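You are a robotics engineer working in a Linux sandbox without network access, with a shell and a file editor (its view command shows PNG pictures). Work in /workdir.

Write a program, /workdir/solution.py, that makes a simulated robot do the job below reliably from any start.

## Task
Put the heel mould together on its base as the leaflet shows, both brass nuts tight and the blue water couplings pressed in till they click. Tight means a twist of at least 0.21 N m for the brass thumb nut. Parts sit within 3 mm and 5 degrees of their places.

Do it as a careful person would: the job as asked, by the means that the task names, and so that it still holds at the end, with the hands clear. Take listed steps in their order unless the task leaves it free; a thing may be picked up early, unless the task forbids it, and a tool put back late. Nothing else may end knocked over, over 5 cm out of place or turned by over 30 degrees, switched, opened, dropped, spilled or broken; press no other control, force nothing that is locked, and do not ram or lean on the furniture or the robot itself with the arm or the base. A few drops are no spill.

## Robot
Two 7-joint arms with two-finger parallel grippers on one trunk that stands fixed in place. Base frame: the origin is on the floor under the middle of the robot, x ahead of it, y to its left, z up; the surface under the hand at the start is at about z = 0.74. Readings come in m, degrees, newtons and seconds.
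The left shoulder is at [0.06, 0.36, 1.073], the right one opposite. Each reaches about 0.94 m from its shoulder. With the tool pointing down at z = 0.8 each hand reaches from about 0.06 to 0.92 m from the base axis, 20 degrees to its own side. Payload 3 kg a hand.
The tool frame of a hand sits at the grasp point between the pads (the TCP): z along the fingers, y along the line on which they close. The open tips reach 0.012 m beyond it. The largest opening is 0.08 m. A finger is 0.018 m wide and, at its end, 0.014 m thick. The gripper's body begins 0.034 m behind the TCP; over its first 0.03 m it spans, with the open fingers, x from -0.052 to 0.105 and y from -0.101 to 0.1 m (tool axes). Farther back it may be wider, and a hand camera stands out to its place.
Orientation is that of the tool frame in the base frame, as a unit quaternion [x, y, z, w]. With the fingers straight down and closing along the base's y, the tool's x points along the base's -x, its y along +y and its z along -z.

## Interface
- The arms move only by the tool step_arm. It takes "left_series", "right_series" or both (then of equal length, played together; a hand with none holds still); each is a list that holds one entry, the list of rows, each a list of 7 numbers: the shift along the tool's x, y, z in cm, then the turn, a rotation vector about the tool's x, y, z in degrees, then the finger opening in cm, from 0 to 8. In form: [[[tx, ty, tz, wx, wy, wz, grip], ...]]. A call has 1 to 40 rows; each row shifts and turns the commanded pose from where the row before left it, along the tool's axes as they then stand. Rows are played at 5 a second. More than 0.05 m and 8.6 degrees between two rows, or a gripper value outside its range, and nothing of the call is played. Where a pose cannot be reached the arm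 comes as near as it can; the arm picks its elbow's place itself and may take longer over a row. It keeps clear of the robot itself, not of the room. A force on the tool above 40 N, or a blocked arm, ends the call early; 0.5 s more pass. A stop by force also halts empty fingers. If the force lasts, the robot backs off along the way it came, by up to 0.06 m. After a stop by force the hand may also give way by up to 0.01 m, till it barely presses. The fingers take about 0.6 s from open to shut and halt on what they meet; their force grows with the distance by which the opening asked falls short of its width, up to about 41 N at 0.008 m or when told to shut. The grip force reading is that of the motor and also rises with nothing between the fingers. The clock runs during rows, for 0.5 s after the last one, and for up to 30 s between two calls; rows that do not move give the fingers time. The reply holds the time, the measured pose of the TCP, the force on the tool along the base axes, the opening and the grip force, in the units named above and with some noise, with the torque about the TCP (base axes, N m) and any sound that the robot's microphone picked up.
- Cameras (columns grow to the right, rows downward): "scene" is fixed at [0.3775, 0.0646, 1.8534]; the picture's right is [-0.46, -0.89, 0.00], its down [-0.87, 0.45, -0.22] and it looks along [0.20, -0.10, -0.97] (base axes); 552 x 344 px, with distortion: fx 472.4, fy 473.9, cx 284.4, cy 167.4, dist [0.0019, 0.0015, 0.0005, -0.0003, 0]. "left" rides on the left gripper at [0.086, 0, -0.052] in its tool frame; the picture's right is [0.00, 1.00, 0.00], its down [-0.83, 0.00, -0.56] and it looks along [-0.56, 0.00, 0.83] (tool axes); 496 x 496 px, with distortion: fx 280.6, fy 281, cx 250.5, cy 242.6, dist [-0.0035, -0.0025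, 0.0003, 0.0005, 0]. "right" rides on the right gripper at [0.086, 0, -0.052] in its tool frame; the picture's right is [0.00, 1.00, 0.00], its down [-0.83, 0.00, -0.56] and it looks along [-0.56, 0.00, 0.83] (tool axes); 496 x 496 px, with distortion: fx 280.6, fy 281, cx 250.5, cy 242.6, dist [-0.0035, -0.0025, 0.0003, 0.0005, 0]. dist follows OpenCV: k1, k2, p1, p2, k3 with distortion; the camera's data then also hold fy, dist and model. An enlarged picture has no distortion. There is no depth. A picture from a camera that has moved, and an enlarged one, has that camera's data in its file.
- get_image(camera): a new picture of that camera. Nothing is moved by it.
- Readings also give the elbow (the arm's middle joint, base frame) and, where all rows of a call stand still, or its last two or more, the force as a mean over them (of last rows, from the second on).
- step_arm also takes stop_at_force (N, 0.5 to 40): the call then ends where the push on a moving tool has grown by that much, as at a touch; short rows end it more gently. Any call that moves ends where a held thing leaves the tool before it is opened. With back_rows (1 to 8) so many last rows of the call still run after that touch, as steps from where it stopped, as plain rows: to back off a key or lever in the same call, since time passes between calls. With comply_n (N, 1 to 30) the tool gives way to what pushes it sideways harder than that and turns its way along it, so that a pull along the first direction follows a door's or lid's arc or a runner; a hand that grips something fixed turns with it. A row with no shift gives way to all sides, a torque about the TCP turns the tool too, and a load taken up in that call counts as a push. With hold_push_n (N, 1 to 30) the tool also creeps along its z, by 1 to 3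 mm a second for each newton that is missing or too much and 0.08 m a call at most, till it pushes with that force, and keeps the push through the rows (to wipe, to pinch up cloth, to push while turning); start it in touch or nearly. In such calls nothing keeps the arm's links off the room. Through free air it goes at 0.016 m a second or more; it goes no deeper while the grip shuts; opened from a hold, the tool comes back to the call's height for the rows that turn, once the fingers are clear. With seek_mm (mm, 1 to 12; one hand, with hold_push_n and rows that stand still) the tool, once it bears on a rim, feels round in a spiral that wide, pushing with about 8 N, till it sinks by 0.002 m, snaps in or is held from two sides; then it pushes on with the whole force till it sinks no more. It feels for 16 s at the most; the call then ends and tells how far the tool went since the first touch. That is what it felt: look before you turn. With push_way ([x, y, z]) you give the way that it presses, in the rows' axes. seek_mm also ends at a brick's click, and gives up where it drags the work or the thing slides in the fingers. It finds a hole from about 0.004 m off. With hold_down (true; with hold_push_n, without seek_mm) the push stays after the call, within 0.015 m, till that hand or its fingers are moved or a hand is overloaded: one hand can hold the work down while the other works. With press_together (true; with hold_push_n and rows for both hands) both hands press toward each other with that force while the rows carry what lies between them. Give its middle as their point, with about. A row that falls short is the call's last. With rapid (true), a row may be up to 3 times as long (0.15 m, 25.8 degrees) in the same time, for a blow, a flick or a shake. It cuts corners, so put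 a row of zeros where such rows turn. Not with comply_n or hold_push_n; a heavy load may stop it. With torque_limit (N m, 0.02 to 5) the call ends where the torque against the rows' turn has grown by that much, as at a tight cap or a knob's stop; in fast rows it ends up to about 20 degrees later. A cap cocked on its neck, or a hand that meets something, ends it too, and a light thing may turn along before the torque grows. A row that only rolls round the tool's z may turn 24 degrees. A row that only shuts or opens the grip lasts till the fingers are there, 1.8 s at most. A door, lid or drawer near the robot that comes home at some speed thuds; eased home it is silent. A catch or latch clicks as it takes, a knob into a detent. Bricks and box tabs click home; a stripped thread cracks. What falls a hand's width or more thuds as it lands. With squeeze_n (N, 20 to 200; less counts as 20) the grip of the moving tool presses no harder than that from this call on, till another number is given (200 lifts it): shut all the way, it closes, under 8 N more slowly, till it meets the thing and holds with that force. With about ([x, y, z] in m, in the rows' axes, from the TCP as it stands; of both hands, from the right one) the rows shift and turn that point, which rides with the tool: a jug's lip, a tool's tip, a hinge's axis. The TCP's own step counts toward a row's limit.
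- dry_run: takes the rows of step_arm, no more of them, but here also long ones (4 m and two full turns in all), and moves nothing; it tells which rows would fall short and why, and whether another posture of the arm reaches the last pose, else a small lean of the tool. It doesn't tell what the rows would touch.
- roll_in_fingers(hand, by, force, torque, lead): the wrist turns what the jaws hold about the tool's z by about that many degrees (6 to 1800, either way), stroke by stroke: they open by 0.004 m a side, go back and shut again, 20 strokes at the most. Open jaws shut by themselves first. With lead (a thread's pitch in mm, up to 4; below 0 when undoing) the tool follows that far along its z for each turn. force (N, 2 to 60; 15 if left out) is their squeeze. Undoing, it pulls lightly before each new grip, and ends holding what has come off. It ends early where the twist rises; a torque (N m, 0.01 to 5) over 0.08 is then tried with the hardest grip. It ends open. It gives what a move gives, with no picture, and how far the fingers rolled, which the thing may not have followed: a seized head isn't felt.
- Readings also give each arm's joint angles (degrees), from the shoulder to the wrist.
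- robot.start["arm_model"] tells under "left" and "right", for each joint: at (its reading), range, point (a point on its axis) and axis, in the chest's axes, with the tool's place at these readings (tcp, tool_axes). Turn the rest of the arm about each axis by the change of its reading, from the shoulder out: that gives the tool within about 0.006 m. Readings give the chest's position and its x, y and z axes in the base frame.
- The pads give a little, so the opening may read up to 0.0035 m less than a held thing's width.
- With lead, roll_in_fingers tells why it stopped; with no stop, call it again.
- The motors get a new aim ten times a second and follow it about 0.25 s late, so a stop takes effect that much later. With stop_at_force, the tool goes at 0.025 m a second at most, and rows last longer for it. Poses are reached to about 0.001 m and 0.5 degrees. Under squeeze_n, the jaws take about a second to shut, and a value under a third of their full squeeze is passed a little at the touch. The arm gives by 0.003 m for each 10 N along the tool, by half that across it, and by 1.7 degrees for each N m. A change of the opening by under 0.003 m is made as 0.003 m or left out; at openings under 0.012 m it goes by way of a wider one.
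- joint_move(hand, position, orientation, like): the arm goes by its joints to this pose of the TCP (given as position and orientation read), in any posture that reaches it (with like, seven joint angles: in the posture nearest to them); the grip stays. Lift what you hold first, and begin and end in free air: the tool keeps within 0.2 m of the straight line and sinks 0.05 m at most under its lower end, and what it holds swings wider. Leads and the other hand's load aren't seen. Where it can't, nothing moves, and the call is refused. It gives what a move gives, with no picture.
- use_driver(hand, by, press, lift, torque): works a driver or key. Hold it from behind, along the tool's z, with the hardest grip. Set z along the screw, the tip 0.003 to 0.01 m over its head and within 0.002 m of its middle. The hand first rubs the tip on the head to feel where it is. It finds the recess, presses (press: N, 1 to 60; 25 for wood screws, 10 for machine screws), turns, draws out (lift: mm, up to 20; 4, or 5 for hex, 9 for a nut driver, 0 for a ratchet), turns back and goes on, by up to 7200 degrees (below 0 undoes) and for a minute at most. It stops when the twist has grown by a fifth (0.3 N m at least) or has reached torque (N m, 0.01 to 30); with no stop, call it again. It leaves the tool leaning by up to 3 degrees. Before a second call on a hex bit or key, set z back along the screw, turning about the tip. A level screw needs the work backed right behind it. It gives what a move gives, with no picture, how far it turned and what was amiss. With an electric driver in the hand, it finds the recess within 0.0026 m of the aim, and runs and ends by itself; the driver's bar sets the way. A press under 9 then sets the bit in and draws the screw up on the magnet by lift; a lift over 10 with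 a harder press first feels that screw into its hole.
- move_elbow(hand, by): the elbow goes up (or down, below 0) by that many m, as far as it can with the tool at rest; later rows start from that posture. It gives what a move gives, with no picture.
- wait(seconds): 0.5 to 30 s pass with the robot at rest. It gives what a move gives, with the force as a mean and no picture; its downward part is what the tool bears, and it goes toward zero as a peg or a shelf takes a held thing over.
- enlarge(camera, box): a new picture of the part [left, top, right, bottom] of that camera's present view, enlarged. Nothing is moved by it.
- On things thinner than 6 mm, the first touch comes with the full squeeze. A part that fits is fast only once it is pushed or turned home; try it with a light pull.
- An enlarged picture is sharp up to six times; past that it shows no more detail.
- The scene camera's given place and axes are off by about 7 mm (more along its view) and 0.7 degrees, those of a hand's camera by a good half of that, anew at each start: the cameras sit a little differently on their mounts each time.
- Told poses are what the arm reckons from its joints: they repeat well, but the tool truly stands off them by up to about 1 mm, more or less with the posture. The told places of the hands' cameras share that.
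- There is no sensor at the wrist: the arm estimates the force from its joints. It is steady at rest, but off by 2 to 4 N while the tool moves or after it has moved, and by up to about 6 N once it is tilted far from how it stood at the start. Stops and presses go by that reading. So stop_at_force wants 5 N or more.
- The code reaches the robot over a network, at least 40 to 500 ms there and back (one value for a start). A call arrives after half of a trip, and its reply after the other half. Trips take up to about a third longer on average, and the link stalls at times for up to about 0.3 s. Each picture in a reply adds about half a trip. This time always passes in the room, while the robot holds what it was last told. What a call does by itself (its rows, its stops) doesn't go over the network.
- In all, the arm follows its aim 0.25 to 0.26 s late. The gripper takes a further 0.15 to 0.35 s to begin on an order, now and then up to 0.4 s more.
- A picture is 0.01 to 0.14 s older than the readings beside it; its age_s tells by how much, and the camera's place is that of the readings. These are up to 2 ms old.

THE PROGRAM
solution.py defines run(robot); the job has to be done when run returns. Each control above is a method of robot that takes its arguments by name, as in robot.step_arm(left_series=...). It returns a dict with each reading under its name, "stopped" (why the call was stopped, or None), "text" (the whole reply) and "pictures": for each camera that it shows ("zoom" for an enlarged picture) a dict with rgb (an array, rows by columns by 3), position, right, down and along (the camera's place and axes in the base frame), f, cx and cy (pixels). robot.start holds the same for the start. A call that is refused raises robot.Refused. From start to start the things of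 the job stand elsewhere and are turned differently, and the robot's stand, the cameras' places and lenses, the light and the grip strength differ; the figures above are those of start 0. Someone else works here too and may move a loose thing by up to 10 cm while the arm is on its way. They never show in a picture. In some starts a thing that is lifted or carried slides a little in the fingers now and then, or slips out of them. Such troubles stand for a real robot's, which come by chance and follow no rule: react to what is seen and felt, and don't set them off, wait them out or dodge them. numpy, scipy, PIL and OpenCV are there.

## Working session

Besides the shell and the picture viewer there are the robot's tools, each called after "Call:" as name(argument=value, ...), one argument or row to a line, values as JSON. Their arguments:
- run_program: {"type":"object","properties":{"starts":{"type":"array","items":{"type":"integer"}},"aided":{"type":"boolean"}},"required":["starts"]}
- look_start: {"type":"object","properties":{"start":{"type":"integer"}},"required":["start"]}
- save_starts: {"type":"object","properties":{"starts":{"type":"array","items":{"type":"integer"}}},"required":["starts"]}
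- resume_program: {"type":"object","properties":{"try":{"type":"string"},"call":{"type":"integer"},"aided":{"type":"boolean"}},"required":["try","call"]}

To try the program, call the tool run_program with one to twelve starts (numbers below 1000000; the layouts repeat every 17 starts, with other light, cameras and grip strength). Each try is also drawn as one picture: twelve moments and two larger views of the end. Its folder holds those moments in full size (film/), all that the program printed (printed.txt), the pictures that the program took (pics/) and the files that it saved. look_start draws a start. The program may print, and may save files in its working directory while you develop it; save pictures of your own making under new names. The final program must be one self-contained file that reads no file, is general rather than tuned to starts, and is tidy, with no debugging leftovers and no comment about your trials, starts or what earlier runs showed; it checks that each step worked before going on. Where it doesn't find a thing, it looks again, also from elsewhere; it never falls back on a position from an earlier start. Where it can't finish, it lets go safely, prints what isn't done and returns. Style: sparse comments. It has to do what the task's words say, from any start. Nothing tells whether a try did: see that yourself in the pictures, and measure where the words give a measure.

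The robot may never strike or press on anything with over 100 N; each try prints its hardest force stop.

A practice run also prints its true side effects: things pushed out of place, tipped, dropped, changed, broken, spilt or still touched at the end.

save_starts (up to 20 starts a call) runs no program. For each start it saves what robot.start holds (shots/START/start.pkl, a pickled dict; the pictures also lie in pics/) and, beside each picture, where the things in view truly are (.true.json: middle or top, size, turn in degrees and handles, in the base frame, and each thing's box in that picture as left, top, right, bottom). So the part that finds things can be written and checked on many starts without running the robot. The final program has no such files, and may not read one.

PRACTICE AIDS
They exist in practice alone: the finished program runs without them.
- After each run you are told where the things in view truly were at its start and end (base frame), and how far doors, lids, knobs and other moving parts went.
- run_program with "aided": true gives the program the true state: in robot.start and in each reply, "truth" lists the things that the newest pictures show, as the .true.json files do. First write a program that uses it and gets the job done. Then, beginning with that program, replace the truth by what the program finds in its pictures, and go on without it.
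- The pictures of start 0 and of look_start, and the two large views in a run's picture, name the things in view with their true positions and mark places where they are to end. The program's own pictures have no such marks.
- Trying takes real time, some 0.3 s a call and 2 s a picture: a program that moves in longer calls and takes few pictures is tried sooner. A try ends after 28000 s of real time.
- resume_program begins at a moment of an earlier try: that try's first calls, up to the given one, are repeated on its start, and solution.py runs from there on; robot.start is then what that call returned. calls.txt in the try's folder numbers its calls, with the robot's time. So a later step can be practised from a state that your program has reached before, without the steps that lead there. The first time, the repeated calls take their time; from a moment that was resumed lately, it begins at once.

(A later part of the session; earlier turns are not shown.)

Call:
run_program(
  starts=[58,59,60,61,62,63,64,66,69,70],
)

```text
start 58: the program ran to its end; ended at 591 s after 317 calls; force stops 0; side effects: none; picture: runs/024_start58/film.png
truly, at the start (base frame, m): mould cover plate middle [0.773, -0.176, 0.748], turned -89.0 degrees; core pin middle [0.523, 0.011, 0.758], turned -83.0 degrees; cavity block middle [0.449, -0.073, 0.766], turned 99.0 degrees; cavity block middle [0.368, -0.008, 0.766], turned -8.0 degrees; brass locking block middle [0.891, 0.144, 0.761], turned 94.0 degrees; seat core middle [0.522, 0.124, 0.748], turned -99.0 degrees; guide pillar middle [0.753, 0.182, 0.792], turned -90.0 degrees; copper sprue bush middle [0.694, -0.098, 0.756], turned 60.0 degrees; core pin middle [0.371, -0.208, 0.758], turned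 -80.0 degrees; cavity block middle [0.536, -0.303, 0.766], turned 145.0 degrees; cavity block middle [0.907, -0.436, 0.766], turned 73.0 degrees; brass locking block middle [0.475, -0.375, 0.761], turned 27.0 degrees; seat core middle [0.504, -0.161, 0.748], turned 15.0 degrees; guide pillar middle [0.81, -0.443, 0.792], turned -91.0 degrees; copper sprue bush middle [0.712, -0.281, 0.756], turned -78.0 degrees; brass thumb nut middle [0.646, 0.056, 0.749], turned -128.0 degrees
truly, at the end (base frame, m): mould cover plate middle [0.27, -0.127, 0.748], turned 93.0 degrees; core pin middle [0.635, -0.112, 0.764], turned -176.0 degrees; cavity block middle [0.635, -0.163, 0.786], turned 90.0 degrees; cavity block middle [0.635, -0.192, 0.786], turned -90.0 degrees; brass locking block middle [0.891, 0.144, 0.761], turned 94.0 degrees; seat core middle [0.522, 0.124, 0.748], turned -99.0 degrees; guide pillar middle [0.753, 0.182, 0.792], turned -90.0 degrees; copper sprue bush middle [0.452, 0.024, 0.756], turned -121.0 degrees; cavity block middle [0.907, -0.436, 0.766], turned 73.0 degrees; brass locking block middle [0.475, -0.375, 0.761], turned 27.0 degrees; seat core middle [0.504, -0.161, 0.748], turned 15.0 degrees; guide pillar middle [0.81, -0.443, 0.792], turned -91.0 degrees; copper sprue bush middle [0.372, 0.15, 0.756], turned -93.0 degrees; brass thumb nut middle [0.646, 0.056, 0.749], turned -128.0 degrees; water coupling middle [0.765, 0.095, 0.748], turned -16.0 degrees; brass thumb nut middle [0.458, -0.522, 0.749], turned 179.0 degrees
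Giving up: too many tries
Not done: cavity block at +47 mm, locking block at +69 mm, locking block at -69 mm, seat core at +32 mm, seat core at -32 mm, guide pillar at +96 mm, guide pillar at -96 mm, cover plate, thumb nut at +128 mm, thumb nut at -128 mm, sprue bush at +32 mm, sprue bush at -32 mm, water coupling at +64 mm, water coupling at -64 mm

start 59: the program ran to its end; ended at 624 s after 349 calls; force stops 0; side effects: none; picture: runs/024_start59/film.png
truly, at the start (base frame, m): mould cover plate middle [0.776, -0.067, 0.748], turned -88.0 degrees; core pin middle [0.715, -0.076, 0.758], turned 78.0 degrees; cavity block middle [0.399, -0.023, 0.766], turned -62.0 degrees; cavity block middle [0.612, 0.188, 0.766], turned 110.0 degrees; brass locking block middle [0.516, 0.204, 0.761], turned 140.0 degrees; seat core middle [0.316, 0.083, 0.748], turned -2.0 degrees; guide pillar middle [0.831, 0.235, 0.792], turned -93.0 degrees; copper sprue bush middle [0.633, -0.011, 0.762], turned -88.0 degrees; core pin middle [0.703, -0.178, 0.758], turned -59.0 degrees; cavity block middle [0.453, -0.155, 0.766], turned -54.0 degrees; cavity block middle [0.854, -0.36, 0.766], turned -100.0 degrees; brass locking block middle [0.71, -0.253, 0.761], turned 78.0 degrees; seat core middle [0.353, -0.213, 0.748], turned -114.0 degrees; guide pillar middle [0.732, -0.316, 0.792], turned -95.0 degrees; copper sprue bush middle [0.755, -0.395, 0.756], turned 17.0 degrees; brass thumb nut middle [0.494, 0.127, 0.749], turned -131.0 degrees
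truly, at the end (base frame, m): mould cover plate middle [0.372, 0.226, 0.748], turned -150.0 degrees; core pin middle [0.635, -0.012, 0.764], turned -88.0 degrees; cavity block middle [0.399, -0.023, 0.766], turned -62.0 degrees; cavity block middle [0.612, 0.188, 0.766], turned 110.0 degrees; brass locking block middle [0.516, 0.204, 0.761], turned 140.0 degrees; seat core middle [0.316, 0.083, 0.748], turned -2.0 degrees; guide pillar middle [0.831, 0.235, 0.792], turned -93.0 degrees; copper sprue bush middle [0.461, -0.015, 0.759], turned 33.0 degrees; core pin middle [0.271, -0.035, 0.748], turned 160.0 degrees; cavity block middle [0.453, -0.155, 0.766], turned -54.0 degrees; cavity block middle [0.854, -0.36, 0.766], turned -100.0 degrees; brass locking block middle [0.71, -0.253, 0.761], turned 78.0 degrees; seat core middle [0.353, -0.213, 0.748], turned -114.0 degrees; guide pillar middle [0.732, -0.316, 0.792], turned -95.0 degrees; copper sprue bush middle [0.755, -0.395, 0.756], turned 17.0 degrees; brass thumb nut middle [0.494, 0.127, 0.749], turned -131.0 degrees
Giving up: too many tries
Not done: core pin at -32 mm, cavity block at +18 mm, cavity block at -18 mm, cavity block at +47 mm, cavity block at -47 mm, locking block at +69 mm, locking block at -69 mm, seat core at +32 mm, seat core at -32 mm, guide pillar at +96 mm, guide pillar at -96 mm, cover plate, thumb nut at +128 mm, thumb nut at -128 mm, sprue bush at +32 mm, sprue bush at -32 mm, water coupling at +64 mm, water coupling at -64 mm

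start 60: the program ran to its end; ended at 560 s after 396 calls; force stops 0; side effects: none; picture: runs/024_start60/film.png
truly, at the start (base frame, m): mould cover plate middle [0.76, -0.045, 0.748], turned -90.0 degrees; core pin middle [0.793, -0.223, 0.758], turned -67.0 degrees; cavity block middle [0.456, 0.13, 0.766], turned -163.0 degrees; cavity block middle [0.478, -0.173, 0.766], turned 168.0 degrees; brass locking block middle [0.694, 0.07, 0.761], turned -166.0 degrees; seat core middle [0.589, 0.182, 0.748], turned 88.0 degrees; guide pillar middle [0.815, 0.234, 0.792], turned -83.0 degrees; copper sprue bush middle [0.577, 0.098, 0.756], turned -157.0 degrees; core pin middle [0.517, 0.01, 0.758], turned -37.0 degrees; cavity block middle [0.467, -0.074, 0.766], turned 82.0 degrees; cavity block middle [0.916, -0.327, 0.766], turned 40.0 degrees; brass locking block middle [0.555, -0.092, 0.761], turned 101.0 degrees; seat core middle [0.771, -0.377, 0.748], turned 125.0 degrees; guide pillar middle [0.755, -0.298, 0.792], turned -100.0 degrees; copper sprue bush middle [0.37, -0.217, 0.756], turned -71.0 degrees; brass thumb nut middle [0.577, 0.252, 0.749], turned 118.0 degrees
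truly, at the end (base frame, m): mould cover plate middle [0.31, 0.176, 0.748], turned -120.0 degrees; cavity block middle [0.635, -0.027, 0.786], turned -90.0 degrees; cavity block middle [0.635, -0.062, 0.786], turned 90.0 degrees; brass locking block middle [0.342, 0.027, 0.761], turned 179.0 degrees; seat core middle [0.589, 0.182, 0.748], turned 88.0 degrees; guide pillar middle [0.815, 0.234, 0.792], turned -83.0 degrees; copper sprue bush middle [0.577, 0.098, 0.756], turned -157.0 degrees; core pin middle [0.635, -0.077, 0.764], turned -127.0 degrees; cavity block middle [0.635, 0.002, 0.786], turned 90.0 degrees; cavity block middle [0.916, -0.327, 0.766], turned 40.0 degrees; brass locking block middle [0.555, -0.092, 0.761], turned 101.0 degrees; seat core middle [0.771, -0.377, 0.748], turned 125.0 degrees; guide pillar middle [0.755, -0.298, 0.792], turned -100.0 degrees; copper sprue bush middle [0.37, -0.217, 0.756], turned -71.0 degrees; brass thumb nut middle [0.577, 0.252, 0.749], turned 118.0 degrees; water coupling middle [0.746, 0.296, 0.748], turned 147.0 degrees
Giving up: too many tries
Not done: cavity block at -47 mm, locking block at +69 mm, locking block at -69 mm, seat core at +32 mm, seat core at -32 mm, guide pillar at +96 mm, guide pillar at -96 mm, cover plate, thumb nut at +128 mm, thumb nut at -128 mm, sprue bush at +32 mm, sprue bush at -32 mm, water coupling at +64 mm, water coupling at -64 mm

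start 61: the program did not end by itself; ended at 91 s after 88 calls; force stops 0; side effects: none; picture: runs/024_start61/film.png
truly, at the start (base frame, m): mould cover plate middle [0.759, -0.021, 0.748], turned -91.0 degrees; core pin middle [0.608, -0.301, 0.758], turned 5.0 degrees; cavity block middle [0.532, -0.04, 0.766], turned -66.0 degrees; cavity block middle [0.379, 0.2, 0.766], turned 43.0 degrees; brass locking block middle [0.504, -0.146, 0.761], turned -166.0 degrees; seat core middle [0.463, 0.143, 0.748], turned 64.0 degrees; guide pillar middle [0.772, 0.196, 0.792], turned -107.0 degrees; copper sprue bush middle [0.54, 0.069, 0.756], turned -90.0 degrees; core pin middle [0.698, 0.035, 0.758], turned 3.0 degrees; cavity block middle [0.446, -0.197, 0.766], turned -177.0 degrees; cavity block middle [0.756, -0.215, 0.766], turned -84.0 degrees; brass locking block middle [0.381, -0.17, 0.761], turned 166.0 degrees; seat core middle [0.58, -0.373, 0.748], turned -97.0 degrees; guide pillar middle [0.777, -0.317, 0.792], turned -104.0 degrees; copper sprue bush middle [0.766, -0.38, 0.756], turned -12.0 degrees; brass thumb nut middle [0.793, 0.296, 0.749], turned 50.0 degrees
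truly, at the end (base frame, m): mould cover plate middle [0.759, -0.021, 0.748], turned -91.0 degrees; core pin middle [0.608, -0.301, 0.758], turned 5.0 degrees; cavity block middle [0.532, -0.04, 0.766], turned -66.0 degrees; cavity block middle [0.379, 0.2, 0.766], turned 43.0 degrees; brass locking block middle [0.504, -0.146, 0.761], turned -166.0 degrees; seat core middle [0.463, 0.143, 0.748], turned 64.0 degrees; guide pillar middle [0.772, 0.196, 0.792], turned -107.0 degrees; copper sprue bush middle [0.54, 0.069, 0.756], turned -90.0 degrees; core pin middle [0.698, 0.035, 0.758], turned 3.0 degrees; cavity block middle [0.446, -0.197, 0.766], turned -177.0 degrees; cavity block middle [0.756, -0.215, 0.766], turned -84.0 degrees; brass locking block middle [0.381, -0.17, 0.761], turned 166.0 degrees; seat core middle [0.58, -0.373, 0.748], turned -97.0 degrees; guide pillar middle [0.777, -0.317, 0.792], turned -104.0 degrees; copper sprue bush middle [0.766, -0.38, 0.756], turned -12.0 degrees; brass thumb nut middle [0.793, 0.296, 0.749], turned 50.0 degrees

start 62: the program ran to its end; ended at 1784 s after 629 calls; force stops 0; side effects: none; picture: runs/024_start62/film.png
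truly, at the start (base frame, m): mould cover plate middle [0.769, -0.049, 0.748], turned -87.0 degrees; core pin middle [0.703, -0.078, 0.758], turned 112.0 degrees; cavity block middle [0.741, 0.165, 0.766], turned 141.0 degrees; cavity block middle [0.553, 0.2, 0.766], turned -90.0 degrees; brass locking block middle [0.518, 0.102, 0.761], turned 80.0 degrees; seat core middle [0.832, 0.251, 0.748], turned 94.0 degrees; guide pillar middle [0.698, 0.274, 0.792], turned -82.0 degrees; copper sprue bush middle [0.495, 0.012, 0.756], turned -158.0 degrees; core pin middle [0.516, -0.374, 0.758], turned -63.0 degrees; cavity block middle [0.386, -0.144, 0.766], turned 2.0 degrees; cavity block middle [0.715, -0.244, 0.766], turned -9.0 degrees; brass locking block middle [0.52, -0.058, 0.761], turned -11.0 degrees; seat core middle [0.602, -0.249, 0.748], turned -160.0 degrees; guide pillar middle [0.724, -0.322, 0.792], turned -86.0 degrees; copper sprue bush middle [0.522, -0.274, 0.756], turned 65.0 degrees; brass thumb nut middle [0.411, 0.138, 0.749], turned 79.0 degrees
truly, at the end (base frame, m): mould cover plate middle [0.635, -0.044, 0.831], turned -90.0 degrees; core pin middle [0.635, -0.012, 0.764], turned 21.0 degrees; cavity block middle [0.635, -0.062, 0.786], turned 90.0 degrees; cavity block middle [0.635, -0.027, 0.786], turned -90.0 degrees; brass locking block middle [0.635, 0.023, 0.781], turned 90.0 degrees; seat core middle [0.635, -0.077, 0.815], turned 63.0 degrees; guide pillar middle [0.635, 0.051, 0.794], turned 147.0 degrees; copper sprue bush middle [0.635, -0.011, 0.832], turned 138.0 degrees; cavity block middle [0.635, 0.002, 0.786], turned 90.0 degrees; seat core middle [0.635, -0.012, 0.815], turned 78.0 degrees; guide pillar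 middle [0.635, -0.141, 0.794], turned -60.0 degrees; copper sprue bush middle [0.635, -0.076, 0.832], turned 4.0 degrees; brass thumb nut middle [0.635, -0.173, 0.845], turned -16.0 degrees; water coupling middle [0.635, -0.108, 0.847], turned -176.0 degrees; brass thumb nut middle [0.635, 0.083, 0.845], turned -147.0 degrees; water coupling middle [0.635, 0.02, 0.846], turned 148.0 degrees
The mould is assembled.

start 63: the program did not end by itself; ended at 93 s after 88 calls; force stops 0; side effects: none; picture: runs/024_start63/film.png
truly, at the start (base frame, m): mould cover plate middle [0.76, -0.045, 0.748], turned -90.0 degrees; core pin middle [0.766, 0.146, 0.758], turned -90.0 degrees; cavity block middle [0.541, 0.144, 0.766], turned 99.0 degrees; cavity block middle [0.658, 0.148, 0.766], turned -110.0 degrees; brass locking block middle [0.595, 0.214, 0.761], turned -179.0 degrees; seat core middle [0.411, -0.081, 0.748], turned 58.0 degrees; guide pillar middle [0.843, 0.238, 0.792], turned -81.0 degrees; copper sprue bush middle [0.583, 0.032, 0.756], turned 123.0 degrees; core pin middle [0.442, 0.084, 0.758], turned 16.0 degrees; cavity block middle [0.452, -0.336, 0.766], turned 136.0 degrees; cavity block middle [0.555, -0.244, 0.766], turned 85.0 degrees; brass locking block middle [0.884, -0.341, 0.761], turned -108.0 degrees; seat core middle [0.422, -0.226, 0.748], turned -24.0 degrees; guide pillar middle [0.716, -0.317, 0.792], turned -61.0 degrees; copper sprue bush middle [0.813, -0.435, 0.756], turned 163.0 degrees; brass thumb nut middle [0.698, -0.133, 0.749], turned 100.0 degrees
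truly, at the end (base frame, m): mould cover plate middle [0.76, -0.045, 0.748], turned -90.0 degrees; core pin middle [0.766, 0.146, 0.758], turned -90.0 degrees; cavity block middle [0.541, 0.144, 0.766], turned 99.0 degrees; cavity block middle [0.658, 0.148, 0.766], turned -110.0 degrees; brass locking block middle [0.595, 0.214, 0.761], turned -179.0 degrees; seat core middle [0.411, -0.081, 0.748], turned 58.0 degrees; guide pillar middle [0.843, 0.238, 0.792], turned -81.0 degrees; copper sprue bush middle [0.583, 0.032, 0.756], turned 123.0 degrees; core pin middle [0.442, 0.084, 0.758], turned 16.0 degrees; cavity block middle [0.452, -0.336, 0.766], turned 136.0 degrees; cavity block middle [0.555, -0.244, 0.766], turned 85.0 degrees; brass locking block middle [0.884, -0.341, 0.761], turned -108.0 degrees; seat core middle [0.422, -0.226, 0.748], turned -24.0 degrees; guide pillar middle [0.716, -0.317, 0.792], turned -61.0 degrees; copper sprue bush middle [0.813, -0.435, 0.756], turned 163.0 degrees; brass thumb nut middle [0.698, -0.133, 0.749], turned 100.0 degrees

start 64: the program did not end by itself; ended at 92 s after 88 calls; force stops 0; side effects: none; picture: runs/024_start64/film.png
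truly, at the start (base frame, m): mould cover plate middle [0.739, 0.106, 0.748], turned -84.0 degrees; core pin middle [0.623, 0.38, 0.758], turned 86.0 degrees; cavity block middle [0.655, 0.246, 0.766], turned -92.0 degrees; cavity block middle [0.354, 0.262, 0.766], turned 74.0 degrees; brass locking block middle [0.752, 0.286, 0.761], turned -102.0 degrees; seat core middle [0.513, 0.228, 0.748], turned 28.0 degrees; guide pillar middle [0.675, 0.306, 0.792], turned -87.0 degrees; copper sprue bush middle [0.458, 0.331, 0.756], turned 45.0 degrees; core pin middle [0.424, 0.001, 0.758], turned 162.0 degrees; cavity block middle [0.481, -0.13, 0.766], turned -124.0 degrees; cavity block middle [0.742, -0.159, 0.766], turned -162.0 degrees; brass locking block middle [0.44, -0.196, 0.761], turned 72.0 degrees; seat core middle [0.427, -0.28, 0.748], turned -73.0 degrees; guide pillar middle [0.668, -0.228, 0.792], turned -64.0 degrees; copper sprue bush middle [0.522, -0.065, 0.756], turned 122.0 degrees; brass thumb nut middle [0.542, 0.027, 0.749], turned -116.0 degrees
truly, at the end (base frame, m): mould cover plate middle [0.739, 0.106, 0.748], turned -84.0 degrees; core pin middle [0.623, 0.38, 0.758], turned 86.0 degrees; cavity block middle [0.655, 0.246, 0.766], turned -92.0 degrees; cavity block middle [0.354, 0.262, 0.766], turned 74.0 degrees; brass locking block middle [0.752, 0.286, 0.761], turned -102.0 degrees; seat core middle [0.513, 0.228, 0.748], turned 28.0 degrees; guide pillar middle [0.675, 0.306, 0.792], turned -87.0 degrees; copper sprue bush middle [0.458, 0.331, 0.756], turned 45.0 degrees; core pin middle [0.424, 0.001, 0.758], turned 162.0 degrees; cavity block middle [0.481, -0.13, 0.766], turned -124.0 degrees; cavity block middle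 [0.742, -0.159, 0.766], turned -162.0 degrees; brass locking block middle [0.44, -0.196, 0.761], turned 72.0 degrees; seat core middle [0.427, -0.28, 0.748], turned -73.0 degrees; guide pillar middle [0.668, -0.228, 0.792], turned -64.0 degrees; copper sprue bush middle [0.522, -0.065, 0.756], turned 122.0 degrees; brass thumb nut middle [0.542, 0.027, 0.749], turned -116.0 degrees

start 66: the program ran to its end; ended at 1508 s after 809 calls; force stops 0; side effects: none; picture: runs/024_start66/film.png
truly, at the start (base frame, m): mould cover plate middle [0.773, -0.045, 0.748], turned -93.0 degrees; core pin middle [0.709, -0.065, 0.758], turned 108.0 degrees; cavity block middle [0.484, 0.018, 0.766], turned 24.0 degrees; cavity block middle [0.683, 0.152, 0.766], turned 137.0 degrees; brass locking block middle [0.836, 0.272, 0.761], turned -37.0 degrees; seat core middle [0.487, 0.14, 0.748], turned -76.0 degrees; guide pillar middle [0.743, 0.262, 0.792], turned -80.0 degrees; copper sprue bush middle [0.576, 0.035, 0.756], turned -70.0 degrees; core pin middle [0.531, -0.22, 0.758], turned -43.0 degrees; cavity block middle [0.44, -0.348, 0.766], turned 141.0 degrees; cavity block middle [0.801, -0.374, 0.766], turned -133.0 degrees; brass locking block middle [0.896, -0.328, 0.761], turned 55.0 degrees; seat core middle [0.417, -0.218, 0.748], turned 140.0 degrees; guide pillar middle [0.688, -0.331, 0.792], turned -85.0 degrees; copper sprue bush middle [0.509, -0.292, 0.756], turned 105.0 degrees; brass thumb nut middle [0.697, 0.077, 0.749], turned 90.0 degrees
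truly, at the end (base frame, m): mould cover plate middle [0.363, -0.106, 0.748], turned 15.0 degrees; core pin middle [0.635, -0.077, 0.764], turned -42.0 degrees; cavity block middle [0.635, -0.062, 0.786], turned 90.0 degrees; cavity block middle [0.635, -0.091, 0.786], turned -90.0 degrees; brass locking block middle [0.635, 0.023, 0.781], turned -90.0 degrees; seat core middle [0.635, -0.013, 0.815], turned -75.0 degrees; guide pillar middle [0.635, 0.051, 0.794], turned 133.0 degrees; copper sprue bush middle [0.576, 0.035, 0.756], turned -70.0 degrees; cavity block middle [0.635, 0.002, 0.786], turned 90.0 degrees; cavity block middle [0.635, -0.027, 0.786], turned -90.0 degrees; brass locking block middle [0.635, -0.113, 0.781], turned 90.0 degrees; seat core middle [0.635, -0.078, 0.815], turned 80.0 degrees; guide pillar middle [0.635, -0.141, 0.794], turned -75.0 degrees; copper sprue bush middle [0.509, -0.292, 0.756], turned 105.0 degrees; brass thumb nut middle [0.34, -0.016, 0.749], turned 45.0 degrees; water coupling middle [0.495, 0.289, 0.748], turned 114.0 degrees
Giving up: too many tries
Not done: cover plate, thumb nut at +128 mm, thumb nut at -128 mm, sprue bush at +32 mm, sprue bush at -32 mm, water coupling at +64 mm, water coupling at -64 mm

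start 69: the program did not end by itself; ended at 100 s after 88 calls; force stops 0; side effects: none; picture: runs/024_start69/film.png
truly, at the start (base frame, m): mould cover plate middle [0.826, 0.101, 0.748], turned -90.0 degrees; core pin middle [0.575, 0.068, 0.758], turned -100.0 degrees; cavity block middle [0.489, 0.31, 0.766], turned -134.0 degrees; cavity block middle [0.775, 0.305, 0.766], turned 63.0 degrees; brass locking block middle [0.5, 0.233, 0.761], turned -124.0 degrees; seat core middle [0.602, 0.322, 0.748], turned -170.0 degrees; guide pillar middle [0.807, 0.419, 0.792], turned -74.0 degrees; copper sprue bush middle [0.751, 0.193, 0.756], turned -45.0 degrees; core pin middle [0.473, 0.046, 0.758], turned 115.0 degrees; cavity block middle [0.47, -0.025, 0.766], turned 83.0 degrees; cavity block middle [0.903, -0.254, 0.766], turned 97.0 degrees; brass locking block middle [0.608, 0.019, 0.761], turned 119.0 degrees; seat core middle [0.601, -0.102, 0.748], turned -89.0 degrees; guide pillar middle [0.826, -0.116, 0.792], turned -103.0 degrees; copper sprue bush middle [0.563, -0.246, 0.756], turned 158.0 degrees; brass thumb nut middle [0.585, 0.219, 0.749], turned 100.0 degrees
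truly, at the end (base frame, m): mould cover plate middle [0.826, 0.101, 0.748], turned -90.0 degrees; core pin middle [0.575, 0.068, 0.758], turned -100.0 degrees; cavity block middle [0.489, 0.31, 0.766], turned -134.0 degrees; cavity block middle [0.775, 0.305, 0.766], turned 63.0 degrees; brass locking block middle [0.5, 0.233, 0.761], turned -124.0 degrees; seat core middle [0.602, 0.322, 0.748], turned -170.0 degrees; guide pillar middle [0.807, 0.419, 0.792], turned -74.0 degrees; copper sprue bush middle [0.751, 0.193, 0.756], turned -45.0 degrees; core pin middle [0.473, 0.046, 0.758], turned 115.0 degrees; cavity block middle [0.47, -0.025, 0.766], turned 83.0 degrees; cavity block middle [0.903, -0.254, 0.766], turned 97.0 degrees; brass locking block middle [0.608, 0.019, 0.761], turned 119.0 degrees; seat core middle [0.601, -0.102, 0.748], turned -89.0 degrees; guide pillar middle [0.826, -0.116, 0.792], turned -103.0 degrees; brass thumb nut middle [0.585, 0.219, 0.749], turned 100.0 degrees; water coupling middle [0.779, 0.041, 0.749], turned 171.0 degrees

start 70: the program ran to its end; ended at 1591 s after 859 calls; force stops 0; side effects: none; picture: runs/024_start70/film.png
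truly, at the start (base frame, m): mould cover plate middle [0.878, 0.085, 0.748], turned -88.0 degrees; core pin middle [0.669, 0.162, 0.758], turned 47.0 degrees; cavity block middle [0.586, 0.297, 0.766], turned 51.0 degrees; cavity block middle [0.743, 0.307, 0.766], turned 34.0 degrees; brass locking block middle [0.821, 0.298, 0.761], turned 54.0 degrees; seat core middle [0.67, 0.379, 0.748], turned 97.0 degrees; guide pillar middle [0.865, 0.385, 0.792], turned -90.0 degrees; copper sprue bush middle [0.925, 0.409, 0.756], turned 84.0 degrees; core pin middle [0.806, 0.078, 0.758], turned 137.0 degrees; cavity block middle [0.522, -0.097, 0.766], turned 168.0 degrees; cavity block middle [0.624, -0.034, 0.766], turned -88.0 degrees; brass locking block middle [0.599, 0.086, 0.761], turned 48.0 degrees; seat core middle [0.61, -0.114, 0.748], turned -93.0 degrees; guide pillar middle [0.879, -0.225, 0.792], turned -103.0 degrees; copper sprue bush middle [0.809, -0.111, 0.756], turned -163.0 degrees; brass thumb nut middle [0.797, 0.449, 0.749], turned -170.0 degrees
truly, at the end (base frame, m): mould cover plate middle [0.432, 0.234, 0.748], turned -106.0 degrees; core pin middle [0.735, 0.138, 0.764], turned 17.0 degrees; cavity block middle [0.735, 0.123, 0.786], turned -90.0 degrees; cavity block middle [0.735, 0.088, 0.786], turned 90.0 degrees; brass locking block middle [0.735, 0.174, 0.781], turned -90.0 degrees; seat core middle [0.735, 0.138, 0.815], turned 98.0 degrees; guide pillar middle [0.735, 0.201, 0.794], turned 14.0 degrees; copper sprue bush middle [0.925, 0.409, 0.756], turned 84.0 degrees; core pin middle [0.735, 0.073, 0.764], turned -11.0 degrees; cavity block middle [0.735, 0.058, 0.786], turned -90.0 degrees; cavity block middle [0.735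, 0.152, 0.786], turned 90.0 degrees; brass locking block middle [0.735, 0.037, 0.781], turned 90.0 degrees; seat core middle [0.735, 0.072, 0.815], turned 72.0 degrees; guide pillar middle [0.885, -0.221, 0.792], turned -114.0 degrees; copper sprue bush middle [0.809, -0.111, 0.756], turned -163.0 degrees; brass thumb nut middle [0.797, 0.449, 0.749], turned -170.0 degrees
Giving up: too many tries
Not done: guide pillar at -96 mm, cover plate, thumb nut at +128 mm, thumb nut at -128 mm, sprue bush at +32 mm, sprue bush at -32 mm, water coupling at +64 mm, water coupling at -64 mm
```

```bash
cd /workdir; ls runs | tail -20; wc -l src/*.py solution.py; free -m
```

```text
017_start34
018_start34
019_start34
020_start52
020_start55
020_start56
020_start57
021_start34
022_start34
023_start57
024_start58
024_start59
024_start60
024_start61
024_start62
024_start63
024_start64
024_start66
024_start69
024_start70
   230 src/a_geom.py
    43 src/a_note.py
   116 src/b_parts.py
   168 src/c_arm.py
   209 src/d_sight.py
   305 src/e_bench.py
   273 src/f_plan.py
   355 src/g_work.py
   193 src/h_job.py
  1892 solution.py
  3784 total
               total        used        free      shared  buff/cache   available
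Mem:            3984         356        3505          13         348        3628
Swap:              0           0           0
```

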